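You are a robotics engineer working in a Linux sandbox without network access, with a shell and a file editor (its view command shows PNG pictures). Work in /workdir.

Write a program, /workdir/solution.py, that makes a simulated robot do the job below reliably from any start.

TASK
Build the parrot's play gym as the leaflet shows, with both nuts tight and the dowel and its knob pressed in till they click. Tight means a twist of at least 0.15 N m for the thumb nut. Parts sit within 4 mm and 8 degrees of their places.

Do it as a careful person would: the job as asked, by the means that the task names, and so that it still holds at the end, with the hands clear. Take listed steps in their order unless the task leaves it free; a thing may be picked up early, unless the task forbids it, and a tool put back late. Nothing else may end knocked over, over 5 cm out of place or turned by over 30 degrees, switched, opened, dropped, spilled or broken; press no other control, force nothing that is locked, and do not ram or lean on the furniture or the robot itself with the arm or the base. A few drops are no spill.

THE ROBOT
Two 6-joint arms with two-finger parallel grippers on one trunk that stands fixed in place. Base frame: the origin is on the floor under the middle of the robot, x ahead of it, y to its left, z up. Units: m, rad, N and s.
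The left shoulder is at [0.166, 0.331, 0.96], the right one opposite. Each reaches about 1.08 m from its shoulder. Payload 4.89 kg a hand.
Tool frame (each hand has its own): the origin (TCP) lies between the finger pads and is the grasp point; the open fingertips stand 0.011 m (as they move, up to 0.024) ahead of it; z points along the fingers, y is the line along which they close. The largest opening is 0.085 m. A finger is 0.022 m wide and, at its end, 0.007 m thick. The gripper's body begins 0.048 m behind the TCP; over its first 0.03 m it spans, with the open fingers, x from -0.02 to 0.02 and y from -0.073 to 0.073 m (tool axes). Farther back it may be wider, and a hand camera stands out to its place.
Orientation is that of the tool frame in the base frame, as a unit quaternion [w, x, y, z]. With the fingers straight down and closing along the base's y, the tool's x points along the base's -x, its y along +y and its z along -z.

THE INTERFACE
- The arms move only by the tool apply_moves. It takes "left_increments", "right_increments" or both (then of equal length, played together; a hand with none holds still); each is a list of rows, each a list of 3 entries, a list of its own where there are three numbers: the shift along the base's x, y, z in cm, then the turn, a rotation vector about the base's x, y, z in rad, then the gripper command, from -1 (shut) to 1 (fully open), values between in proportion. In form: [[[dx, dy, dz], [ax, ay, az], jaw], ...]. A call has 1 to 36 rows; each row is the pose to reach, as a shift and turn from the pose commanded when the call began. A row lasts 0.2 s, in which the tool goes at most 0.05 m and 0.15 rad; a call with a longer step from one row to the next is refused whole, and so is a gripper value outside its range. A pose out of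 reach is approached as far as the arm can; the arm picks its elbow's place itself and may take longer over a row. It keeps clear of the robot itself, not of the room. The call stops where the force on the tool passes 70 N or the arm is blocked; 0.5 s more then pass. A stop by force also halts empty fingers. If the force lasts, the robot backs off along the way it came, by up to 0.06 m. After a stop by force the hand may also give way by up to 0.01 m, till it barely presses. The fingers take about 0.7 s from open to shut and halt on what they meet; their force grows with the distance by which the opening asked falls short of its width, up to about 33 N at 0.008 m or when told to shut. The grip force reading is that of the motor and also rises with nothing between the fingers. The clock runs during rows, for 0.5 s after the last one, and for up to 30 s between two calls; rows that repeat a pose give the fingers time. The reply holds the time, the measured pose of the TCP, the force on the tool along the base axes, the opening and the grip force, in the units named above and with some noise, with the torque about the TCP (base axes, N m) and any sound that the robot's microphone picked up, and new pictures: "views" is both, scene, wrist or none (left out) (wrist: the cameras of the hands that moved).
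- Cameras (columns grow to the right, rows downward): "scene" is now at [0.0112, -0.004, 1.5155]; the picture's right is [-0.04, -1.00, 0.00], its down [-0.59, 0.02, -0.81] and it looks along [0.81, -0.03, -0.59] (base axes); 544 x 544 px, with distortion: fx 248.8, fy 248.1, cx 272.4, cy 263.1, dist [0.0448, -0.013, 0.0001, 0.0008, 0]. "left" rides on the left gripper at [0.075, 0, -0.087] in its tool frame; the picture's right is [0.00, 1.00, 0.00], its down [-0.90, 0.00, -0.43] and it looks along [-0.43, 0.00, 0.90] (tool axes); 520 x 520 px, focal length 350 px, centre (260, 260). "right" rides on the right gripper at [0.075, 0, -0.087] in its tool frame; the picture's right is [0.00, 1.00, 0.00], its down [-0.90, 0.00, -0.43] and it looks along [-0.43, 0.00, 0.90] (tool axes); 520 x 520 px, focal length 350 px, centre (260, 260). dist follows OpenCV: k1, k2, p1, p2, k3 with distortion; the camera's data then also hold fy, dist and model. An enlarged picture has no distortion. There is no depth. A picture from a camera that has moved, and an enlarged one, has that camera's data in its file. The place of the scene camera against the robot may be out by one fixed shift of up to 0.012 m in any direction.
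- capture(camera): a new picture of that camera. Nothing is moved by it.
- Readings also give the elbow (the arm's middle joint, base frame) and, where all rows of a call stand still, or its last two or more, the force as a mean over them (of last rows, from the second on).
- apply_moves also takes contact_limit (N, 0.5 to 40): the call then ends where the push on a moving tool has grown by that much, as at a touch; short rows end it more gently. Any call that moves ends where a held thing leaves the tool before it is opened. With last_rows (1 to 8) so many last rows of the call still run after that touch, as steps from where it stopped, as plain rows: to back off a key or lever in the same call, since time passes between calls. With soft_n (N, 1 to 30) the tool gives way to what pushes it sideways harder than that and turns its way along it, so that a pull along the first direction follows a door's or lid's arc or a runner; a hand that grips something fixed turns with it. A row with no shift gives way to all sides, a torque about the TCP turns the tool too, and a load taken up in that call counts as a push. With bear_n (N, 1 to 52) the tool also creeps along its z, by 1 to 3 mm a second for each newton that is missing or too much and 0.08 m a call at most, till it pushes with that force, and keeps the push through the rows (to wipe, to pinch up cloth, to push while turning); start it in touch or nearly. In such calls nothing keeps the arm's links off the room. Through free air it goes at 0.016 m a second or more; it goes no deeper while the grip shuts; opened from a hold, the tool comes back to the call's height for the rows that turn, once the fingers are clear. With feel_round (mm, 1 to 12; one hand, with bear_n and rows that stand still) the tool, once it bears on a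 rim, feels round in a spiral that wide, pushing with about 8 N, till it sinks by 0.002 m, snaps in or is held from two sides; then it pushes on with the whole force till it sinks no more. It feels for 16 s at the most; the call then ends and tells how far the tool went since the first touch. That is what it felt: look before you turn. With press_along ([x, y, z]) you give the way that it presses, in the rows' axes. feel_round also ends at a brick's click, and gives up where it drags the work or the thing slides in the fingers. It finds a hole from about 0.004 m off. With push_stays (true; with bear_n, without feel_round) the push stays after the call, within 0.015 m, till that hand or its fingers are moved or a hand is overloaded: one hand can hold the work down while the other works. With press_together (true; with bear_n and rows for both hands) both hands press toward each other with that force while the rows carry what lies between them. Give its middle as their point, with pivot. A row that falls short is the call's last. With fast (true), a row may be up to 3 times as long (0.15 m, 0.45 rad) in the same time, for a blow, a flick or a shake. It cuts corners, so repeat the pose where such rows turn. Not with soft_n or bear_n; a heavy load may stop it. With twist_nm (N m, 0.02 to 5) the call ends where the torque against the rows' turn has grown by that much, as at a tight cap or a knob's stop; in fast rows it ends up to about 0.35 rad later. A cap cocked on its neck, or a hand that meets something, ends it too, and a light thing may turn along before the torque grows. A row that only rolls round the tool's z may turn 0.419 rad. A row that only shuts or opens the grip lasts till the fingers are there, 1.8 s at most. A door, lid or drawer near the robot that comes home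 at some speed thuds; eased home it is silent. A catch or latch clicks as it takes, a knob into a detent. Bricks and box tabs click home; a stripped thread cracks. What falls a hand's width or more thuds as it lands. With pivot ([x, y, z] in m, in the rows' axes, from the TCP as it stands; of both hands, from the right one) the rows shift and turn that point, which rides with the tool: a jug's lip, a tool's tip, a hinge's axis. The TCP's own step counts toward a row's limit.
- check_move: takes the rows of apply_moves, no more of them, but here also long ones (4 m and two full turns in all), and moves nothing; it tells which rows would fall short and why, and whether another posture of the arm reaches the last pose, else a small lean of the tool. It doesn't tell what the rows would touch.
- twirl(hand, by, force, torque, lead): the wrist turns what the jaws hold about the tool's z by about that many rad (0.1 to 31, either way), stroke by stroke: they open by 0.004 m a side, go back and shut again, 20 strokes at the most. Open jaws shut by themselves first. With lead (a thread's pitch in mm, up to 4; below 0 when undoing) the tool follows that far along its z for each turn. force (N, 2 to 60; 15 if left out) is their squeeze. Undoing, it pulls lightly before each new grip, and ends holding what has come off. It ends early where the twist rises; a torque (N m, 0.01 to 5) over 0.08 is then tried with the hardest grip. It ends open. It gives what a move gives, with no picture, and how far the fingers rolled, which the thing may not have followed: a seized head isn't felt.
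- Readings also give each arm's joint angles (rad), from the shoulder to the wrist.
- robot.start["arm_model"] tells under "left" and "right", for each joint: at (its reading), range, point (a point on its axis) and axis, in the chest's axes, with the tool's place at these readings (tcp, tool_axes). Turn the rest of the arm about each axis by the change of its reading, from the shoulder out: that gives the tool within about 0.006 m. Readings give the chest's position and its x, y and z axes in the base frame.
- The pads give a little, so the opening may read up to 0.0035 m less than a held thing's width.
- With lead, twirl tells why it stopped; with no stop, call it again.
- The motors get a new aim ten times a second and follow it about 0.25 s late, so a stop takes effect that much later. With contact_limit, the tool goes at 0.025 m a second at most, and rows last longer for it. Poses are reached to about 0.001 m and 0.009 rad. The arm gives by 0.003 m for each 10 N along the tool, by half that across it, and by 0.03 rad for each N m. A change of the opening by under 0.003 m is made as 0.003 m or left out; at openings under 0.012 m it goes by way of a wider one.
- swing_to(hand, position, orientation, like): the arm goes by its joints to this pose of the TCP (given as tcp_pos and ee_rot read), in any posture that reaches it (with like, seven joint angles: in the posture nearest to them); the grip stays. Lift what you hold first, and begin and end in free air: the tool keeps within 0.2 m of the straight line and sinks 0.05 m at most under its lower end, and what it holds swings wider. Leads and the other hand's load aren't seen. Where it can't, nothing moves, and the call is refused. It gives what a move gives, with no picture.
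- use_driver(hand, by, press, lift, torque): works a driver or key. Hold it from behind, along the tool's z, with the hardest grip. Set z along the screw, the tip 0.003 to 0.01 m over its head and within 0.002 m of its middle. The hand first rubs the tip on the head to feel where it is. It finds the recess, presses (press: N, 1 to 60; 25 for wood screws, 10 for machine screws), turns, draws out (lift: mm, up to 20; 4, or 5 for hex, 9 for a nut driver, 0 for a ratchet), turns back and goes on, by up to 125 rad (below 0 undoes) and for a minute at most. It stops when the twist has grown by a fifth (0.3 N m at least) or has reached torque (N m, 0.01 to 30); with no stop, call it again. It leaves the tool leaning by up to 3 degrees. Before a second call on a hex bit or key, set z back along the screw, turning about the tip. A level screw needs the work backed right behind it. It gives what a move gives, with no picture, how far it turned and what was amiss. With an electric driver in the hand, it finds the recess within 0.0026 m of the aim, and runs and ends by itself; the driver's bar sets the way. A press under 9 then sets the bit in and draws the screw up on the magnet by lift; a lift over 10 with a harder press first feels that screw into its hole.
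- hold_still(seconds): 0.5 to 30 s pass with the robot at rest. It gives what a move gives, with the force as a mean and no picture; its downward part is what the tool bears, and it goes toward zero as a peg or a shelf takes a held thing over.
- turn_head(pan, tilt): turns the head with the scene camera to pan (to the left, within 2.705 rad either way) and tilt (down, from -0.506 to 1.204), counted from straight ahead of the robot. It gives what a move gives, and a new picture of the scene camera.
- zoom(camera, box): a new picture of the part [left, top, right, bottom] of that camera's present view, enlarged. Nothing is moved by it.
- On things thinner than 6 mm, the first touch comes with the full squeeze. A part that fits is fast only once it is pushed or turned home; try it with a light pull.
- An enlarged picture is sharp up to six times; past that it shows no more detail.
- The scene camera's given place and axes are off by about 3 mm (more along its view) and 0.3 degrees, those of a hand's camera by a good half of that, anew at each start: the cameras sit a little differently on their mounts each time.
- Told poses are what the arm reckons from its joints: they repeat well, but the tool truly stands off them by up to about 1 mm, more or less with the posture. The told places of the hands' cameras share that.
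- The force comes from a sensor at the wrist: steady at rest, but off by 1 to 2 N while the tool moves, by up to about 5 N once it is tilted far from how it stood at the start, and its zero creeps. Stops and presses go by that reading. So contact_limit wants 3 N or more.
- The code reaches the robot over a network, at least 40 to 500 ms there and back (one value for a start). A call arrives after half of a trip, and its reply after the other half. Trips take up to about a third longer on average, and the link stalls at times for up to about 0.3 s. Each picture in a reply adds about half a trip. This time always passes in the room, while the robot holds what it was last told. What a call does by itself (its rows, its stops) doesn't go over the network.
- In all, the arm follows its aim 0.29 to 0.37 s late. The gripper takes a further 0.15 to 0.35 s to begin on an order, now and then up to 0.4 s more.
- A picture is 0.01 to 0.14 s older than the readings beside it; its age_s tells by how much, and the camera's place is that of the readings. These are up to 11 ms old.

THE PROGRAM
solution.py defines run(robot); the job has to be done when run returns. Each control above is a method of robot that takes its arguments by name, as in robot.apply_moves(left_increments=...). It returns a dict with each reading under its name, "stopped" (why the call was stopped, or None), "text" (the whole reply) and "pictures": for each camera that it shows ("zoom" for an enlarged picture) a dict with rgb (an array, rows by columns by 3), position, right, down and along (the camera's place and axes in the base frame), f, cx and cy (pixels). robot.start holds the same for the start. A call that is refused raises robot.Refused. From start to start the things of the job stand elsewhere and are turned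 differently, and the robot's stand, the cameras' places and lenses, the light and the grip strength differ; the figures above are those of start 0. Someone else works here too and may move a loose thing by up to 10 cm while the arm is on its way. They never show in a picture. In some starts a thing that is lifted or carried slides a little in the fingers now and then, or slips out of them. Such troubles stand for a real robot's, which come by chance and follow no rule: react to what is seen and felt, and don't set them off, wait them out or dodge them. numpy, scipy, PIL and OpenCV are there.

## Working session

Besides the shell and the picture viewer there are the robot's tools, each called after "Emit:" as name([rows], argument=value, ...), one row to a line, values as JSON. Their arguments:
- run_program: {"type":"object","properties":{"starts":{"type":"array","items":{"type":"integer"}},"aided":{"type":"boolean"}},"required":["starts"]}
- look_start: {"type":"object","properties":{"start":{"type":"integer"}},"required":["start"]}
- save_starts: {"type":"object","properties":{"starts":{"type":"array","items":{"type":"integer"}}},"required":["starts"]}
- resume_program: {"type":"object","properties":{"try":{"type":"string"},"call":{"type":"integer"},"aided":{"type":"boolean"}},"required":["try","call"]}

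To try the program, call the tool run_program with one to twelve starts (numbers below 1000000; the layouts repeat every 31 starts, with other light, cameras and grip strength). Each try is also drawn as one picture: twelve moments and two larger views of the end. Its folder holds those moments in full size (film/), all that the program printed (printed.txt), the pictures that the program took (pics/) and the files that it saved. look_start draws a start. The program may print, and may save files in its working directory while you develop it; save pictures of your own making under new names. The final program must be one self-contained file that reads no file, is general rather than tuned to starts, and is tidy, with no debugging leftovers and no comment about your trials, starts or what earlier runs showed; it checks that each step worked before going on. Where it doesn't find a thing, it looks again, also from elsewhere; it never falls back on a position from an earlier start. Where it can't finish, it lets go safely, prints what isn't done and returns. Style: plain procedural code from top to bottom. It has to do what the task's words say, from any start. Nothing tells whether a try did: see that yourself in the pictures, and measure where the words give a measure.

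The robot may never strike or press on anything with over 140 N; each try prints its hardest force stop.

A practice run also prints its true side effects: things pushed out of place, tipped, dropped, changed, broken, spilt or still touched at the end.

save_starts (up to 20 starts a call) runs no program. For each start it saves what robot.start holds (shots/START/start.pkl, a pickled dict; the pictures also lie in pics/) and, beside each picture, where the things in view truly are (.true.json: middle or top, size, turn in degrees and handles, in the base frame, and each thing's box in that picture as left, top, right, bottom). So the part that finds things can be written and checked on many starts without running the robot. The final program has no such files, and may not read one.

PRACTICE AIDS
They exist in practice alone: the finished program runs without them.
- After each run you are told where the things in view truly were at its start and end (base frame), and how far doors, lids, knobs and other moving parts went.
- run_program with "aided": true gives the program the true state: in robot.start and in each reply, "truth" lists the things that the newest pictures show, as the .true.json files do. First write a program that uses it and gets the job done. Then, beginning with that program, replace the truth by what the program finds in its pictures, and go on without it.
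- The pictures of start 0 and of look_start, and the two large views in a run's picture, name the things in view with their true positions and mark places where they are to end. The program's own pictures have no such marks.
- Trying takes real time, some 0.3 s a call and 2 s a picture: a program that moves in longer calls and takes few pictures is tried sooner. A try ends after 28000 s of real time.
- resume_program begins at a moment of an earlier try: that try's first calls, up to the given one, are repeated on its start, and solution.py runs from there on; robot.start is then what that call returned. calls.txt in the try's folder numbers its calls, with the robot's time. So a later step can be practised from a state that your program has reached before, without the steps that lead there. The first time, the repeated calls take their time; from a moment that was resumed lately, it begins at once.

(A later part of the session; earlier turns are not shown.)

Emit:
run_program(starts=[33,34,35,40,41,42,43,45,47,48,49,50], aided=true)

```text
start 33: the program ran to its end; ended at 1434 s after 611 calls; force stops 0; side effects: none; picture: runs/026_start33/film.png
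truly, at the start (base frame, m): play gym base middle [0.878, -0.036, 0.752], turned -97.0 degrees; perch post middle [0.911, 0.34, 0.841], turned -98.0 degrees; perch post middle [0.985, 0.329, 0.841], turned -98.0 degrees; long perch middle [0.658, -0.034, 0.749], turned -97.0 degrees; ladder side middle [0.938, 0.279, 0.814], turned -98.0 degrees; ladder side middle [0.93, 0.226, 0.814], turned -98.0 degrees; red rung middle [0.676, 0.149, 0.749], turned -6.0 degrees; yellow rung middle [0.771, 0.385, 0.749], turned -176.0 degrees; green rung middle [0.72, 0.212, 0.749], turned -19.0 degrees; blue rung middle [0.713, 0.267, 0.749], turned 179.0 degrees; blue chew block middle [0.836, -0.405, 0.749], turned -176.0 degrees; orange chew wheel middle [0.813, -0.305, 0.748], turned -88.0 degrees; purple chew block middle [0.662, -0.437, 0.749], turned 13.0 degrees; yellow chew wheel middle [0.701, -0.245, 0.748], turned 147.0 degrees; red chew block middle [0.653, -0.31, 0.749], turned -40.0 degrees; feed cup middle [0.953, -0.274, 0.758], turned 119.0 degrees
truly, at the end (base frame, m): play gym base middle [0.878, -0.036, 0.752], turned -97.0 degrees; perch post middle [0.928, -0.178, 0.844], turned -99.0 degrees; perch post middle [0.963, 0.089, 0.844], turned -99.0 degrees; long perch middle [0.946, -0.044, 0.924], turned -97.0 degrees; ladder side middle [0.865, 0.075, 0.817], turned -97.0 degrees; ladder side middle [0.857, 0.009, 0.817], turned -97.0 degrees; red rung middle [0.814, 0.049, 0.798], turned -97.0 degrees; yellow rung middle [0.845, 0.044, 0.824], turned 82.0 degrees; green rung middle [0.877, 0.04, 0.85], turned -98.0 degrees; blue rung middle [0.909, 0.036, 0.876], turned 83.0 degrees; blue chew block middle [0.834, -0.069, 0.78], turned -98.0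 degrees; orange chew wheel middle [0.835, -0.068, 0.797], turned -74.0 degrees; purple chew block middle [0.835, -0.068, 0.814], turned 23.0 degrees; yellow chew wheel middle [0.834, -0.069, 0.831], turned 164.0 degrees; red chew block middle [0.835, -0.069, 0.848], turned -7.0 degrees; feed cup middle [0.802, -0.145, 0.774], turned 145.0 degrees
The play gym is built.

start 34: the program ran to its end; ended at 1265 s after 372 calls; force stops 0; side effects: none; picture: runs/026_start34/film.png
truly, at the start (base frame, m): play gym base middle [0.884, 0.119, 0.752], turned -94.0 degrees; perch post middle [0.865, 0.478, 0.841], turned -90.0 degrees; perch post middle [0.94, 0.478, 0.841], turned -90.0 degrees; long perch middle [0.734, 0.125, 0.749], turned -88.0 degrees; ladder side middle [0.9, 0.422, 0.814], turned -90.0 degrees; ladder side middle [0.9, 0.368, 0.814], turned -90.0 degrees; red rung middle [0.794, 0.423, 0.749], turned -89.0 degrees; yellow rung middle [0.651, 0.249, 0.749], turned -78.0 degrees; green rung middle [0.709, 0.497, 0.749], turned 94.0 degrees; blue rung middle [0.972, 0.577, 0.749], turned -175.0 degrees; blue chew block middle [0.692, -0.274, 0.749], turned 67.0 degrees; orange chew wheel middle [0.794, -0.254, 0.748], turned 154.0 degrees; purple chew block middle [0.914, -0.358, 0.749], turned 151.0 degrees; yellow chew wheel middle [0.657, -0.147, 0.748], turned -100.0 degrees; red chew block middle [0.64, 0.029, 0.749], turned 63.0 degrees; feed cup middle [0.816, -0.158, 0.758], turned 34.0 degrees
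truly, at the end (base frame, m): play gym base middle [0.838, 0.118, 0.752], turned -93.0 degrees; perch post middle [0.898, -0.02, 0.844], turned -95.0 degrees; perch post middle [0.913, 0.249, 0.844], turned -94.0 degrees; long perch middle [0.907, 0.115, 0.924], turned 87.0 degrees; ladder side middle [0.83, 0.395, 0.791], turned -42.0 degrees; ladder side middle [0.9, 0.356, 0.814], turned -90.0 degrees; red rung middle [0.792, 0.423, 0.749], turned -89.0 degrees; yellow rung middle [0.651, 0.249, 0.749], turned -78.0 degrees; green rung middle [0.709, 0.497, 0.749], turned 94.0 degrees; blue rung middle [0.972, 0.577, 0.749], turned -175.0 degrees; blue chew block middle [0.692, -0.274, 0.749], turned 67.0 degrees; orange chew wheel middle [0.794, -0.254, 0.748], turned 154.0 degrees; purple chew block middle [0.914, -0.358, 0.749], turned 151.0 degrees; yellow chew wheel middle [0.657, -0.147, 0.748], turned -100.0 degrees; red chew block middle [0.64, 0.029, 0.749], turned 63.0 degrees; feed cup middle [0.816, -0.158, 0.758], turned 34.0 degrees
the perch has slipped out of the fingers
the left ladder side has slipped out of the fingers
there is no grip for the left ladder side
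there is no grip for the left ladder side
there is no grip for the left ladder side
there is no grip for the left ladder side
there is no grip for the left ladder side
there is no grip for the left ladder side
there is no grip for the left ladder side
gave up left ladder side
Not built in: left ladder side, right ladder side, red rung, yellow rung, green rung, blue rung, dowel, blue block, orange wheel, purple hexagon, yellow wheel, red block, green knob, back cup, front cup

start 35: the program ran to its end; ended at 1477 s after 658 calls; force stops 0; side effects: none; picture: runs/026_start35/film.png
truly, at the start (base frame, m): play gym base middle [0.861, 0.086, 0.752], turned -81.0 degrees; perch post middle [0.861, 0.464, 0.841], turned -100.0 degrees; perch post middle [0.935, 0.451, 0.841], turned -100.0 degrees; long perch middle [0.692, 0.164, 0.749], turned -89.0 degrees; ladder side middle [0.886, 0.403, 0.814], turned -100.0 degrees; ladder side middle [0.877, 0.349, 0.814], turned -100.0 degrees; red rung middle [0.645, 0.376, 0.749], turned -96.0 degrees; yellow rung middle [0.745, 0.383, 0.749], turned -81.0 degrees; green rung middle [0.719, 0.491, 0.749], turned 6.0 degrees; blue rung middle [0.744, 0.581, 0.749], turned 165.0 degrees; blue chew block middle [0.846, -0.129, 0.749], turned 1.0 degrees; orange chew wheel middle [0.648, -0.305, 0.748], turned 78.0 degrees; purple chew block middle [0.764, -0.402, 0.749], turned -16.0 degrees; yellow chew wheel middle [0.662, -0.123, 0.748], turned -123.0 degrees; feed cup middle [1.063, -0.133, 0.758], turned 20.0 degrees; feed cup middle [0.924, -0.234, 0.758], turned 59.0 degrees
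truly, at the end (base frame, m): play gym base middle [0.843, 0.079, 0.752], turned -80.0 degrees; perch post middle [0.932, -0.043, 0.844], turned -82.0 degrees; perch post middle [0.887, 0.224, 0.844], turned -81.0 degrees; long perch middle [0.91, 0.091, 0.924], turned 100.0 degrees; ladder side middle [0.798, 0.181, 0.817], turned -80.0 degrees; ladder side middle [0.809, 0.116, 0.817], turned -80.0 degrees; red rung middle [0.757, 0.141, 0.798], turned 100.0 degrees; yellow rung middle [0.788, 0.147, 0.824], turned -80.0 degrees; green rung middle [0.82, 0.151, 0.85], turned -80.0 degrees; blue rung middle [0.851, 0.158, 0.876], turned -80.0 degrees; blue chew block middle [0.809, 0.035, 0.78], turned 100.0 degrees; orange chew wheel middle [0.81, 0.034, 0.797], turned 89.0 degrees; purple chew block middle [0.81, 0.035, 0.814], turned 39.0 degrees; yellow chew wheel middle [0.809, 0.035, 0.831], turned -112.0 degrees; red chew block middle [0.809, 0.034, 0.848], turned 9.0 degrees; feed cup middle [0.868, -0.036, 0.774], turned 45.0 degrees
the blue rung has slipped out of the fingers
The play gym is built.

start 40: the program did not end by itself; ended at 75 s after 30 calls; force stops 0; side effects: none; picture: runs/026_start40/film.png
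truly, at the start (base frame, m): play gym base middle [0.904, 0.083, 0.752], turned -89.0 degrees; perch post middle [0.869, 0.503, 0.841], turned -92.0 degrees; perch post middle [0.944, 0.5, 0.841], turned -92.0 degrees; long perch middle [0.717, 0.104, 0.749], turned -91.0 degrees; ladder side middle [0.901, 0.446, 0.814], turned -92.0 degrees; ladder side middle [0.899, 0.392, 0.814], turned -92.0 degrees; red rung middle [0.7, 0.321, 0.749], turned -11.0 degrees; yellow rung middle [0.674, 0.439, 0.749], turned 150.0 degrees; green rung middle [0.763, 0.413, 0.749], turned -80.0 degrees; blue rung middle [0.71, 0.596, 0.749], turned 125.0 degrees; blue chew block middle [0.637, 0.103, 0.749], turned 164.0 degrees; orange chew wheel middle [0.805, -0.237, 0.748], turned 91.0 degrees; purple chew block middle [0.762, -0.313, 0.749], turned -133.0 degrees; yellow chew wheel middle [0.979, -0.162, 0.748], turned -151.0 degrees; red chew block middle [0.658, -0.024, 0.749], turned -141.0 degrees; feed cup middle [1.074, -0.173, 0.758], turned -14.0 degrees
truly, at the end (base frame, m): play gym base middle [0.904, 0.083, 0.752], turned -89.0 degrees; perch post middle [0.869, 0.503, 0.841], turned -92.0 degrees; perch post middle [0.944, 0.5, 0.841], turned -92.0 degrees; long perch middle [0.717, 0.104, 0.749], turned -91.0 degrees; ladder side middle [0.901, 0.446, 0.814], turned -92.0 degrees; ladder side middle [0.899, 0.392, 0.814], turned -92.0 degrees; red rung middle [0.7, 0.321, 0.749], turned -11.0 degrees; yellow rung middle [0.674, 0.439, 0.749], turned 150.0 degrees; green rung middle [0.763, 0.413, 0.749], turned -80.0 degrees; blue rung middle [0.71, 0.596, 0.749], turned 125.0 degrees; blue chew block middle [0.637, 0.103, 0.749], turned 164.0 degrees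; orange chew wheel middle [0.805, -0.237, 0.748], turned 91.0 degrees; purple chew block middle [0.762, -0.313, 0.749], turned -133.0 degrees; yellow chew wheel middle [0.979, -0.162, 0.748], turned -151.0 degrees; red chew block middle [0.658, -0.024, 0.749], turned -141.0 degrees; feed cup middle [1.074, -0.173, 0.758], turned -14.0 degrees

start 41: the program ran to its end; ended at 1512 s after 568 calls; force stops 0; side effects: none; picture: runs/026_start41/film.png
truly, at the start (base frame, m): play gym base middle [0.836, 0.065, 0.752], turned -92.0 degrees; perch post middle [0.918, 0.43, 0.841], turned -97.0 degrees; perch post middle [0.992, 0.42, 0.841], turned -97.0 degrees; long perch middle [0.696, -0.031, 0.749], turned -91.0 degrees; ladder side middle [0.946, 0.37, 0.814], turned -97.0 degrees; ladder side middle [0.939, 0.316, 0.814], turned -97.0 degrees; red rung middle [0.682, 0.232, 0.749], turned -67.0 degrees; yellow rung middle [0.715, 0.483, 0.749], turned 1.0 degrees; blue rung middle [0.729, 0.358, 0.749], turned -51.0 degrees; blue chew block middle [0.785, -0.422, 0.749], turned 145.0 degrees; orange chew wheel middle [0.752, -0.141, 0.748], turned 3.0 degrees; purple chew block middle [0.698, -0.415, 0.749], turned 4.0 degrees; yellow chew wheel middle [1.077, -0.221, 0.748], turned -130.0 degrees; red chew block middle [0.843, -0.334, 0.749], turned 71.0 degrees; feed cup middle [1.02, -0.37, 0.758], turned -145.0 degrees; feed cup middle [0.877, -0.172, 0.758], turned 44.0 degrees
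truly, at the end (base frame, m): play gym base middle [0.836, 0.065, 0.752], turned -92.0 degrees; perch post middle [0.9, -0.071, 0.845], turned -93.0 degrees; perch post middle [0.908, 0.198, 0.845], turned -93.0 degrees; long perch middle [0.904, 0.063, 0.924], turned -92.0 degrees; ladder side middle [0.813, 0.175, 0.817], turned -92.0 degrees; ladder side middle [0.811, 0.108, 0.817], turned -92.0 degrees; red rung middle [0.764, 0.143, 0.798], turned -91.0 degrees; yellow rung middle [0.795, 0.142, 0.824], turned -91.0 degrees; green rung middle [0.827, 0.142, 0.85], turned 88.0 degrees; blue rung middle [0.859, 0.141, 0.876], turned -92.0 degrees; blue chew block middle [0.795, 0.028, 0.78], turned -91.0 degrees; orange chew wheel middle [0.794, 0.028, 0.797], turned 20.0 degrees; purple chew block middle [0.794, 0.029, 0.814], turned -32.0 degrees; yellow chew wheel middle [0.794, 0.028, 0.831], turned -118.0 degrees; red chew block middle [0.795, 0.028, 0.848], turned 88.0 degrees; feed cup middle [0.77, -0.051, 0.774], turned -134.0 degrees
the right nut is not where it was
The play gym is built.

start 42: the program ran to its end; ended at 1555 s after 629 calls; force stops 0; side effects: none; picture: runs/026_start42/film.png
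truly, at the start (base frame, m): play gym base middle [0.856, 0.081, 0.752], turned -90.0 degrees; perch post middle [0.902, 0.43, 0.841], turned -83.0 degrees; perch post middle [0.977, 0.44, 0.841], turned -83.0 degrees; long perch middle [0.693, 0.096, 0.749], turned -86.0 degrees; ladder side middle [0.944, 0.379, 0.814], turned -83.0 degrees; ladder side middle [0.951, 0.325, 0.814], turned -83.0 degrees; red rung middle [0.638, 0.259, 0.749], turned -94.0 degrees; yellow rung middle [0.812, 0.396, 0.749], turned 70.0 degrees; green rung middle [0.727, 0.295, 0.749], turned -18.0 degrees; blue rung middle [0.805, 0.578, 0.749], turned 111.0 degrees; blue chew block middle [0.914, -0.127, 0.749], turned -98.0 degrees; orange chew wheel middle [0.801, -0.29, 0.748], turned -1.0 degrees; purple chew block middle [0.693, -0.339, 0.749], turned 164.0 degrees; yellow chew wheel middle [0.841, -0.133, 0.748], turned -99.0 degrees; red chew block middle [0.717, -0.11, 0.749], turned -116.0 degrees; feed cup middle [0.783, -0.206, 0.758], turned -151.0 degrees
truly, at the end (base frame, m): play gym base middle [0.854, 0.078, 0.752], turned -90.0 degrees; perch post middle [0.921, -0.058, 0.844], turned -92.0 degrees; perch post middle [0.923, 0.213, 0.844], turned -92.0 degrees; long perch middle [0.923, 0.078, 0.924], turned -90.0 degrees; ladder side middle [0.828, 0.186, 0.817], turned -90.0 degrees; ladder side middle [0.828, 0.12, 0.817], turned -90.0 degrees; red rung middle [0.78, 0.153, 0.798], turned 90.0 degrees; yellow rung middle [0.812, 0.153, 0.824], turned -90.0 degrees; green rung middle [0.844, 0.153, 0.85], turned -90.0 degrees; blue rung middle [0.876, 0.154, 0.876], turned -90.0 degrees; blue chew block middle [0.814, 0.041, 0.78], turned -90.0 degrees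; orange chew wheel middle [0.814, 0.04, 0.797], turned -8.0 degrees; purple chew block middle [0.814, 0.04, 0.814], turned -151.0 degrees; yellow chew wheel middle [0.814, 0.04, 0.831], turned -97.0 degrees; red chew block middle [0.814, 0.04, 0.848], turned -90.0 degrees; feed cup middle [0.859, -0.04, 0.774], turned -167.0 degrees
the front cup is not at home in its seat
The play gym is built.

start 43: the program ran to its end; ended at 1515 s after 601 calls; force stops 0; side effects: none; picture: runs/026_start43/film.png
truly, at the start (base frame, m): play gym base middle [0.851, 0.121, 0.752], turned -87.0 degrees; perch post middle [0.909, 0.501, 0.841], turned -103.0 degrees; perch post middle [0.982, 0.484, 0.841], turned -103.0 degrees; long perch middle [0.653, 0.101, 0.749], turned -89.0 degrees; ladder side middle [0.93, 0.439, 0.814], turned -103.0 degrees; ladder side middle [0.917, 0.386, 0.814], turned -103.0 degrees; red rung middle [0.716, 0.359, 0.749], turned 131.0 degrees; yellow rung middle [0.738, 0.612, 0.749], turned -18.0 degrees; green rung middle [0.711, 0.103, 0.749], turned -94.0 degrees; blue rung middle [0.73, 0.528, 0.749], turned -158.0 degrees; blue chew block middle [1.092, -0.233, 0.749], turned 152.0 degrees; orange chew wheel middle [0.652, -0.094, 0.748], turned -116.0 degrees; purple chew block middle [0.705, -0.174, 0.749], turned -133.0 degrees; yellow chew wheel middle [0.799, -0.394, 0.748], turned -61.0 degrees; red chew block middle [0.755, -0.081, 0.749], turned -13.0 degrees; feed cup middle [1.006, -0.132, 0.758], turned 137.0 degrees
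truly, at the end (base frame, m): play gym base middle [0.852, 0.121, 0.752], turned -87.0 degrees; perch post middle [0.927, -0.009, 0.844], turned -88.0 degrees; perch post middle [0.912, 0.26, 0.844], turned -87.0 degrees; long perch middle [0.919, 0.126, 0.924], turned -86.0 degrees; ladder side middle [0.819, 0.228, 0.817], turned -87.0 degrees; ladder side middle [0.822, 0.162, 0.817], turned -87.0 degrees; red rung middle [0.772, 0.193, 0.798], turned 92.0 degrees; yellow rung middle [0.805, 0.193, 0.824], turned -87.0 degrees; green rung middle [0.837, 0.196, 0.85], turned -87.0 degrees; blue rung middle [0.869, 0.198, 0.876], turned 93.0 degrees; blue chew block middle [0.813, 0.08, 0.78], turned 176.0 degrees; orange chew wheel middle [0.814, 0.08, 0.797], turned -80.0 degrees; purple chew block middle [0.815, 0.08, 0.814], turned 153.0 degrees; yellow chew wheel middle [0.814, 0.08, 0.831], turned -30.0 degrees; red chew block middle [0.814, 0.08, 0.848], turned 3.0 degrees; feed cup middle [0.796, 0.0, 0.774], turned 153.0 degrees
the left nut has slipped out of the fingers
the blue rung has slipped out of the fingers
The play gym is built.

start 45: the program ran to its end; ended at 1431 s after 606 calls; force stops 0; side effects: none; picture: runs/026_start45/film.png
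truly, at the start (base frame, m): play gym base middle [0.885, 0.067, 0.752], turned -89.0 degrees; perch post middle [0.851, 0.44, 0.841], turned -87.0 degrees; perch post middle [0.926, 0.443, 0.841], turned -87.0 degrees; long perch middle [0.744, 0.095, 0.749], turned -87.0 degrees; ladder side middle [0.889, 0.385, 0.814], turned -87.0 degrees; ladder side middle [0.891, 0.331, 0.814], turned -87.0 degrees; red rung middle [0.661, 0.249, 0.749], turned 83.0 degrees; yellow rung middle [0.67, 0.456, 0.749], turned 111.0 degrees; green rung middle [1.026, 0.405, 0.749], turned 75.0 degrees; blue rung middle [0.78, 0.401, 0.749], turned -92.0 degrees; blue chew block middle [0.783, -0.319, 0.749], turned -56.0 degrees; orange chew wheel middle [0.864, -0.26, 0.748], turned 162.0 degrees; purple chew block middle [0.805, -0.186, 0.749], turned 104.0 degrees; yellow chew wheel middle [0.93, -0.143, 0.748], turned 69.0 degrees; red chew block middle [0.945, -0.249, 0.749], turned 38.0 degrees; feed cup middle [1.029, -0.21, 0.758], turned 26.0 degrees
truly, at the end (base frame, m): play gym base middle [0.885, 0.067, 0.752], turned -90.0 degrees; perch post middle [0.954, -0.068, 0.845], turned -91.0 degrees; perch post middle [0.952, 0.202, 0.844], turned -91.0 degrees; long perch middle [0.954, 0.067, 0.924], turned -90.0 degrees; ladder side middle [0.857, 0.174, 0.817], turned -90.0 degrees; ladder side middle [0.857, 0.108, 0.817], turned -90.0 degrees; red rung middle [0.809, 0.141, 0.798], turned -90.0 degrees; yellow rung middle [0.841, 0.141, 0.824], turned 90.0 degrees; green rung middle [0.873, 0.142, 0.85], turned 90.0 degrees; blue rung middle [0.905, 0.14, 0.876], turned -90.0 degrees; blue chew block middle [0.845, 0.028, 0.78], turned 0.0 degrees; orange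 chew wheel middle [0.845, 0.028, 0.797], turned 160.0 degrees; purple chew block middle [0.845, 0.028, 0.814], turned 31.0 degrees; yellow chew wheel middle [0.845, 0.028, 0.831], turned 67.0 degrees; red chew block middle [0.845, 0.028, 0.848], turned 1.0 degrees; feed cup middle [0.891, -0.052, 0.774], turned 56.0 degrees
the green knob is not where it was
The play gym is built.

start 47: the program ran to its end; ended at 1522 s after 632 calls; force stops 0; side effects: none; picture: runs/026_start47/film.png
truly, at the start (base frame, m): play gym base middle [0.853, 0.015, 0.752], turned -100.0 degrees; perch post middle [0.852, 0.449, 0.841], turned -86.0 degrees; perch post middle [0.927, 0.453, 0.841], turned -86.0 degrees; long perch middle [0.693, -0.007, 0.749], turned -92.0 degrees; ladder side middle [0.89, 0.395, 0.814], turned -86.0 degrees; ladder side middle [0.894, 0.341, 0.814], turned -86.0 degrees; red rung middle [0.641, 0.089, 0.749], turned -96.0 degrees; yellow rung middle [0.676, 0.334, 0.749], turned -62.0 degrees; green rung middle [0.753, 0.302, 0.749], turned -96.0 degrees; blue rung middle [1.04, 0.28, 0.749], turned -44.0 degrees; blue chew block middle [0.752, -0.302, 0.749], turned 8.0 degrees; orange chew wheel middle [0.72, -0.239, 0.748], turned 80.0 degrees; purple chew block middle [0.686, -0.338, 0.749], turned 86.0 degrees; yellow chew wheel middle [0.801, -0.436, 0.748], turned -12.0 degrees; red chew block middle [0.86, -0.343, 0.749], turned 93.0 degrees; feed cup middle [0.91, -0.226, 0.758], turned -18.0 degrees
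truly, at the end (base frame, m): play gym base middle [0.853, 0.015, 0.752], turned -100.0 degrees; perch post middle [0.897, -0.129, 0.844], turned -101.0 degrees; perch post middle [0.943, 0.137, 0.844], turned -101.0 degrees; long perch middle [0.92, 0.004, 0.924], turned -100.0 degrees; ladder side middle [0.844, 0.127, 0.817], turned -100.0 degrees; ladder side middle [0.834, 0.061, 0.817], turned -100.0 degrees; red rung middle [0.792, 0.103, 0.798], turned -99.0 degrees; yellow rung middle [0.824, 0.097, 0.824], turned -99.0 degrees; green rung middle [0.855, 0.092, 0.85], turned 81.0 degrees; blue rung middle [0.887, 0.087, 0.876], turned -99.0 degrees; blue chew block middle [0.807, -0.016, 0.78], turned 81.0 degrees; orange chew wheel middle [0.806, -0.015, 0.797], turned 104.0 degrees; purple chew block middle [0.807, -0.016, 0.814], turned 140.0 degrees; yellow chew wheel middle [0.807, -0.016, 0.831], turned 27.0 degrees; red chew block middle [0.806, -0.015, 0.848], turned 80.0 degrees; feed cup middle [0.839, -0.102, 0.774], turned -43.0 degrees
there is no grip for the back cup
The play gym is built.

start 48: the program ran to its end; ended at 2143 s after 826 calls; force stops 0; side effects: none; picture: runs/026_start48/film.png
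truly, at the start (base frame, m): play gym base middle [0.869, -0.076, 0.752], turned -90.0 degrees; perch post middle [0.872, 0.313, 0.841], turned -100.0 degrees; perch post middle [0.946, 0.3, 0.841], turned -100.0 degrees; long perch middle [0.737, -0.027, 0.749], turned -92.0 degrees; ladder side middle [0.897, 0.252, 0.814], turned -100.0 degrees; ladder side middle [0.887, 0.199, 0.814], turned -100.0 degrees; red rung middle [0.662, 0.197, 0.749], turned -79.0 degrees; yellow rung middle [0.672, 0.375, 0.749], turned -91.0 degrees; green rung middle [0.748, 0.21, 0.749], turned -104.0 degrees; blue rung middle [0.786, 0.427, 0.749], turned 73.0 degrees; blue chew block middle [0.951, -0.285, 0.749], turned -149.0 degrees; orange chew wheel middle [1.044, -0.391, 0.748], turned -101.0 degrees; purple chew block middle [0.657, -0.398, 0.749], turned 41.0 degrees; yellow chew wheel middle [0.648, -0.301, 0.748], turned -140.0 degrees; red chew block middle [0.988, -0.477, 0.749], turned 59.0 degrees; feed cup middle [0.734, -0.317, 0.758], turned -29.0 degrees
truly, at the end (base frame, m): play gym base middle [0.869, -0.076, 0.752], turned -90.0 degrees; perch post middle [0.936, -0.212, 0.844], turned -90.0 degrees; perch post middle [0.937, 0.058, 0.844], turned -91.0 degrees; long perch middle [0.937, -0.076, 0.924], turned -90.0 degrees; ladder side middle [0.897, 0.252, 0.814], turned -100.0 degrees; ladder side middle [0.887, 0.199, 0.814], turned -100.0 degrees; red rung middle [0.662, 0.197, 0.749], turned -79.0 degrees; yellow rung middle [0.672, 0.375, 0.749], turned -91.0 degrees; green rung middle [0.748, 0.21, 0.749], turned -104.0 degrees; blue rung middle [0.786, 0.427, 0.749], turned 73.0 degrees; blue chew block middle [0.86, -0.315, 0.749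], turned -166.0 degrees; orange chew wheel middle [1.044, -0.391, 0.748], turned -101.0 degrees; purple chew block middle [0.657, -0.398, 0.749], turned 41.0 degrees; yellow chew wheel middle [0.648, -0.301, 0.748], turned -140.0 degrees; red chew block middle [0.988, -0.477, 0.749], turned 59.0 degrees; feed cup middle [0.734, -0.317, 0.758], turned -29.0 degrees
the right nut has slipped out of the fingers
the right nut is not where it was
there is no grip for the right nut
the fingers did not get the right nut up
the right nut is not fast
the right nut is not fast
the right nut has slipped out of the fingers
the right arm was stopped: stopped in row 3 (right hand): the held thing left the tool; the commanded pose is now the measured one
Not built in: right nut, left ladder side, right ladder side, red rung, yellow rung, green rung, blue rung, dowel, blue block, orange wheel, purple hexagon, yellow wheel, red block, green knob, back cup, front cup

start 49: the program ran to its end; ended at 1652 s after 681 calls; force stops 0; side effects: none; picture: runs/026_start49/film.png
truly, at the start (base frame, m): play gym base middle [0.861, -0.052, 0.752], turned -83.0 degrees; perch post middle [0.865, 0.32, 0.841], turned -96.0 degrees; perch post middle [0.94, 0.313, 0.841], turned -96.0 degrees; long perch middle [0.704, -0.1, 0.749], turned -87.0 degrees; ladder side middle [0.894, 0.261, 0.814], turned -96.0 degrees; ladder side middle [0.889, 0.207, 0.814], turned -96.0 degrees; red rung middle [0.7, 0.406, 0.749], turned -165.0 degrees; yellow rung middle [0.677, 0.219, 0.749], turned -56.0 degrees; green rung middle [0.95, 0.42, 0.749], turned -45.0 degrees; blue rung middle [0.734, 0.349, 0.749], turned -4.0 degrees; blue chew block middle [0.737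, -0.334, 0.749], turned -91.0 degrees; orange chew wheel middle [0.85, -0.445, 0.748], turned 161.0 degrees; purple chew block middle [0.901, -0.557, 0.749], turned -78.0 degrees; yellow chew wheel middle [0.999, -0.373, 0.748], turned 92.0 degrees; red chew block middle [0.647, -0.106, 0.749], turned 159.0 degrees; feed cup middle [0.957, -0.305, 0.758], turned 70.0 degrees
truly, at the end (base frame, m): play gym base middle [0.861, -0.052, 0.752], turned -83.0 degrees; perch post middle [0.946, -0.177, 0.845], turned -84.0 degrees; perch post middle [0.911, 0.091, 0.845], turned -84.0 degrees; long perch middle [0.928, -0.042, 0.924], turned -83.0 degrees; ladder side middle [0.82, 0.052, 0.817], turned -82.0 degrees; ladder side middle [0.829, -0.013, 0.817], turned -83.0 degrees; red rung middle [0.777, 0.013, 0.798], turned 98.0 degrees; yellow rung middle [0.809, 0.018, 0.824], turned -82.0 degrees; green rung middle [0.841, 0.021, 0.85], turned -82.0 degrees; blue rung middle [0.871, 0.027, 0.876], turned -82.0 degrees; blue chew block middle [0.826, -0.094, 0.78], turned 4.0 degrees; orange chew wheel middle [0.826, -0.095, 0.797], turned -175.0 degrees; purple chew block middle [0.826, -0.095, 0.814], turned -23.0 degrees; yellow chew wheel middle [0.826, -0.095, 0.831], turned 97.0 degrees; red chew block middle [0.826, -0.094, 0.848], turned -173.0 degrees; feed cup middle [0.882, -0.168, 0.774], turned 60.0 degrees
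The play gym is built.

start 50: the program did not end by itself; ended at 75 s after 30 calls; force stops 0; side effects: none; picture: runs/026_start50/film.png
truly, at the start (base frame, m): play gym base middle [0.879, 0.053, 0.752], turned -86.0 degrees; perch post middle [0.87, 0.42, 0.841], turned -90.0 degrees; perch post middle [0.945, 0.42, 0.841], turned -90.0 degrees; long perch middle [0.708, 0.001, 0.749], turned -82.0 degrees; ladder side middle [0.905, 0.364, 0.814], turned -90.0 degrees; ladder side middle [0.906, 0.31, 0.814], turned -90.0 degrees; red rung middle [0.669, 0.306, 0.749], turned -89.0 degrees; yellow rung middle [0.749, 0.308, 0.749], turned -87.0 degrees; green rung middle [0.697, 0.417, 0.749], turned 6.0 degrees; blue rung middle [0.762, 0.557, 0.749], turned 74.0 degrees; blue chew block middle [0.974, -0.154, 0.749], turned 51.0 degrees; orange chew wheel middle [0.696, -0.392, 0.748], turned -31.0 degrees; purple chew block middle [1.062, -0.234, 0.749], turned -149.0 degrees; yellow chew wheel middle [0.795, -0.261, 0.748], turned 178.0 degrees; red chew block middle [0.764, -0.386, 0.749], turned 57.0 degrees; feed cup middle [0.956, -0.247, 0.758], turned 114.0 degrees
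truly, at the end (base frame, m): play gym base middle [0.879, 0.053, 0.752], turned -86.0 degrees; perch post middle [0.87, 0.42, 0.841], turned -90.0 degrees; perch post middle [0.945, 0.42, 0.841], turned -90.0 degrees; long perch middle [0.708, 0.001, 0.749], turned -82.0 degrees; ladder side middle [0.905, 0.364, 0.814], turned -90.0 degrees; ladder side middle [0.906, 0.31, 0.814], turned -90.0 degrees; red rung middle [0.669, 0.306, 0.749], turned -89.0 degrees; yellow rung middle [0.749, 0.308, 0.749], turned -87.0 degrees; green rung middle [0.697, 0.417, 0.749], turned 6.0 degrees; blue rung middle [0.762, 0.557, 0.749], turned 74.0 degrees; blue chew block middle [0.974, -0.154, 0.749], turned 51.0 degrees; orange chew wheel middle [0.696, -0.392, 0.748], turned -31.0 degrees; purple chew block middle [1.062, -0.234, 0.749], turned -149.0 degrees; yellow chew wheel middle [0.795, -0.261, 0.748], turned 178.0 degrees; red chew block middle [0.764, -0.386, 0.749], turned 57.0 degrees; feed cup middle [0.956, -0.247, 0.758], turned 114.0 degrees
```

```bash
cd /workdir; ls runs | tail -14; for s in 40 50; do echo == $s; ls runs/026_start$s; tail -5 runs/026_start$s/printed.txt; tail -5 runs/026_start$s/trace.txt; tail -3 runs/026_start$s/calls.txt; done; free -m; nproc
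```

```text
025_start38
025_start39
026_start33
026_start34
026_start35
026_start40
026_start41
026_start42
026_start43
026_start45
026_start47
026_start48
026_start49
026_start50
== 40
calls.txt
cfg_used.json
film
film.png
log.pkl
pics
printed.txt
solution.py
trace.txt
[25 68s] cameras True ERR(0.2 0.4 -0.0 t0)
28 74.2 s zoom
29 74.4 s zoom
30 74.7 s zoom
== 50
calls.txt
cfg_used.json
film
film.png
log.pkl
pics
printed.txt
solution.py
trace.txt
[25 68s] cameras True ERR(-0.1 -0.3 0.9 t0)
28 74.4 s zoom
29 74.7 s zoom
30 75.0 s zoom
               total        used        free      shared  buff/cache   available
Mem:            3984         356        3081          13         780        3628
Swap:              0           0           0
2
```

```bash
cd /workdir; wc -l src/*.py; cat src/90_job.py
```

```text
    44 src/00_head.py
   174 src/10_geometry.py
    93 src/20_parts.py
    72 src/25_kit.py
   184 src/30_vision.py
   289 src/40_motion.py
   192 src/50_finding.py
   194 src/60_survey.py
   260 src/70_planning.py
   285 src/75_looking.py
   191 src/80_handling.py
   195 src/85_fitting.py
   151 src/90_job.py
  2324 total
# ---------------------------------------------------------------- the job

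def fetch(name):
    """Pick the part up with a grip that takes it to its seat, or else bring it nearer to that; True if it is held."""
    thing = THINGS[name]
    if thing["T"] is None:
        thing["sought"] = False
        raise Mishap(f"the {name} is nowhere to be seen")
    plan = plan_move(name, solids([name])) or plan_shift(name, source_site(name, solids([name]))) or plan_askew(name)
    if plan:
        if take(name, plan) and not plan["final"]:
            lay_down(name, plan["target"]["T"])
    elif not slide_base(lambda T: -room(thing["shape"], thing["T"], [(shapes()["base"], T, 0.0)], 0.03)):
        for near in THINGS.values():
            if near["T"] is not None and not near["on"] and near["kind"] in KINDS:
                near["doubt"] = np.linalg.norm((near["T"] - thing["T"])[:3, 3]) < 0.08
        raise Mishap(f"there is no grip for the {name}")
    return thing["hand"] is not None


def seated(name):
    """Whether the part is in its seat, and wants no more than to be made fast."""
    thing = THINGS[name]
    return (thing["on"] == "base" and short_of_seat(name) < thing["stop"] + 0.0028
            and (thing["stop"] > 0 or np.linalg.norm(turn_between(thing["T"], seat_pose(name))) < np.radians(6)))


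def check_seat(name):
    """Make sure that the part is at home: by its click if it has one, else by looking."""
    thing = THINGS[name]
    if thing["kind"] in ("dowel", "knob") and thing["fast"]:
        thing["T"] = seat_pose(name)
        return
    at_hand = [hand for hand in HANDS if gap_between(tool(hand), PARKED[hand]) > 0.5]
    if not (at_hand and inspect(look(at_hand[0]), name)):
        view = look_at(apply(seat_pose(name), thing["shape"]["skin"]))
        if not (view and inspect(view, name)):
            thing["fast"] = False
            raise Mishap(f"the {name} is not at home in its seat")
    if thing["stop"] > 0 and not thing["fast"]:
        raise Mishap(f"the {name} is not fast")


def advance(name, mishaps):
    """Bring the part one stage nearer to being built in; True once it is seen to be."""
    thing = THINGS[name]
    if thing["hand"]:
        seat = seat_site(name)
        plan = choose_grip(seat, seat)
        if not (plan and mishaps % 2) and put_aside(name):
            return False
        if not plan:
            set_down_as_held(name)
            take_stock()
            return False
        regard_as(name, plan)
    elif not seated(name) and not fetch(name):
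        return False
    if thing["hand"]:
        insert(name)
    if thing["hand"] or not thing["fast"]:
        make_fast(name)
    check_seat(name)
    if thing["kind"] in ("dowel", "knob"):
        attempt(true_up, name)
    return True


def fetch_early(name):
    """Bring a loose part nearer now if the parts that go in before it would bar the way to it."""
    thing = THINGS[name]
    for _ in range(6):
        try:
            if thing["hand"] and not put_aside(name):
                set_down_as_held(name)
                take_stock()
            if thing["on"] or thing["T"] is None:
                return
            later = plan_move(name, foreseen(name, meanwhile=False))
            if later and later["cost"] < AWKWARD:
                return
            plan = plan_move(name, solids([name]), straight=False)
            if not later:
                plan = plan or plan_askew(name)
            if not plan or later and plan["cost"] + 2 > later["cost"]:
                return
            if take(name, plan):
                lay_down(name, plan["target"]["T"])
                return
        except Mishap as mishap:
            print(mishap)
            take_stock()


def build_in(name):
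    """Keep at a part until it is built in; False if mishaps keep that from it."""
    mishaps = 0
    for _ in range(16):
        try:
            if advance(name, mishaps):
                THINGS[name]["done"] = True
                return True
        except Mishap as mishap:
            print(mishap)
            mishaps += 1
            if mishaps > 7:
                break
            take_stock()
    return False


def draw_base_near():
    if remoteness(THINGS["base"]["T"]) > LONG_REACH:
        slide_base(remoteness)


def build():
    survey()
    attempt(draw_base_near)
    for name in ORDER:
        fetch_early(name)
    for _ in range(len(ORDER) + 8):
        JOB["tiles"] = take_stock()
        attempt(draw_base_near)
        undone = [name for name in ORDER if not THINGS[name]["done"]]
        if not undone or not build_in(undone[0]):
            return


def clear_away():
    """Lay down what is still held and take the hands out of the way."""
    for hand in HANDS:
        for lay in (put_aside, set_down_as_held):
            if held_by(hand):
                attempt(lay, held_by(hand))
        attempt(park, hand)


def attempt(step, *arguments):
    try:
        step(*arguments)
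    except (Mishap, JOB["robot"].Refused) as trouble:
        print(trouble)


def run(robot):
    set_up(robot)
    attempt(build)
    clear_away()
    undone = [name for name in ORDER if not THINGS[name]["done"]]
    print("Not built in: " + ", ".join(undone) if undone else "The play gym is built.")
```

```bash
cd /workdir; cat runs/026_start40/trace.txt | tail -20; echo; tail -12 runs/026_start40/calls.txt; echo; sed -n 1,40p runs/026_start41/calls.txt | tail -16; ls -la --time-style=full-iso runs/026_start40 runs/026_start50 runs/026_start41 | head -50
```

```text
[25 68s] cameras True ERR(0.2 0.4 -0.0 t0)

19 52.5 s capture
20 56.9 s apply_moves
21 57.0 s capture
22 62.7 s apply_moves
23 62.8 s capture
24 67.8 s apply_moves
25 68.0 s zoom
26 68.7 s zoom
27 72.2 s zoom
28 74.2 s zoom
29 74.4 s zoom
30 74.7 s zoom

25 75.3 s zoom
26 76.4 s zoom
27 80.3 s zoom
28 82.7 s zoom
29 83.3 s zoom
30 83.8 s zoom
31 114.4 s zoom
32 114.9 s zoom
33 115.5 s zoom
34 121.2 s apply_moves
35 121.5 s capture
36 123.8 s apply_moves
37 127.9 s apply_moves
38 129.7 s apply_moves
39 132.0 s apply_moves
40 138.4 s apply_moves
runs/026_start40:
total 9000
drwxr-xr-x  4 agent agent    4096 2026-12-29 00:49:18.910535711 +0000 .
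drwxr-xr-x 72 agent agent    4096 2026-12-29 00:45:59.426528420 +0000 ..
-rw-r--r--  1 agent agent     550 1970-01-01 00:00:00.000000000 +0000 calls.txt
-rw-r--r--  1 agent agent       2 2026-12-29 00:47:29.067336920 +0000 cfg_used.json
drwxr-xr-x  2 agent agent    4096 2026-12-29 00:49:18.434535694 +0000 film
-rw-r--r--  1 agent agent 1046908 1970-01-01 00:00:00.000000000 +0000 film.png
-rw-r--r--  1 agent agent 8009504 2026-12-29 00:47:59.954532826 +0000 log.pkl
drwxr-xr-x  2 agent agent    4096 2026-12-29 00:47:59.794904679 +0000 pics
-rw-r--r--  1 agent agent       0 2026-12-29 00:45:35.898745486 +0000 printed.txt
-rw-r--r--  1 agent agent  125492 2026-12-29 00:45:35.321003200 +0000 solution.py
-rw-r--r--  1 agent agent      43 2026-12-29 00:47:29.067336920 +0000 trace.txt

runs/026_start41:
total 62048
drwxr-xr-x  5 agent agent     4096 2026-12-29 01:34:10.390634083 +0000 .
drwxr-xr-x 72 agent agent     4096 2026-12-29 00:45:59.426528420 +0000 ..
-rw-r--r--  1 agent agent    12798 1970-01-01 00:00:00.000000000 +0000 calls.txt
-rw-r--r--  1 agent agent        2 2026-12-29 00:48:01.932221941 +0000 cfg_used.json
drwxr-xr-x  2 agent agent     4096 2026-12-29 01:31:29.606628206 +0000 ck
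drwxr-xr-x  2 agent agent     4096 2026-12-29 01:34:10.286634079 +0000 film
-rw-r--r--  1 agent agent  1048234 1970-01-01 00:00:00.000000000 +0000 film.png
-rw-r--r--  1 agent agent 62276713 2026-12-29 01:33:14.906632055 +0000 log.pkl
drwxr-xr-x  2 agent agent    12288 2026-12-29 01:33:14.831236490 +0000 pics
-rw-r--r--  1 agent agent       57 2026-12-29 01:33:15.454632075 +0000 printed.txt
-rw-r--r--  1 agent agent   125492 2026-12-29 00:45:58.869479886 +0000 solution.py
-rw-r--r--  1 agent agent    16401 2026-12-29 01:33:15.454632075 +0000 trace.txt

runs/026_start50:
total 9088
drwxr-xr-x  4 agent agent    4096 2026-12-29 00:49:48.318536786 +0000 .
drwxr-xr-x 72 agent agent    4096 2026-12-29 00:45:59.426528420 +0000 ..
-rw-r--r--  1 agent agent     550 1970-01-01 00:00:00.000000000 +0000 calls.txt
-rw-r--r--  1 agent agent       2 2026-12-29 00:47:43.701671658 +0000 cfg_used.json
drwxr-xr-x  2 agent agent    4096 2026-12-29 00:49:47.842536769 +0000 film
-rw-r--r--  1 agent agent 1077231 1970-01-01 00:00:00.000000000 +0000 film.png
-rw-r--r--  1 agent agent 8069779 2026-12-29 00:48:24.562533725 +0000 log.pkl
drwxr-xr-x  2 agent agent    4096 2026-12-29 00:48:24.354360165 +0000 pics
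-rw-r--r--  1 agent agent       0 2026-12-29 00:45:54.086528225 +0000 printed.txt
-rw-r--r--  1 agent agent  125492 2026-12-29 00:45:53.680583226 +0000 solution.py
-rw-r--r--  1 agent agent      44 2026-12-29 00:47:43.701671658 +0000 trace.txt
```

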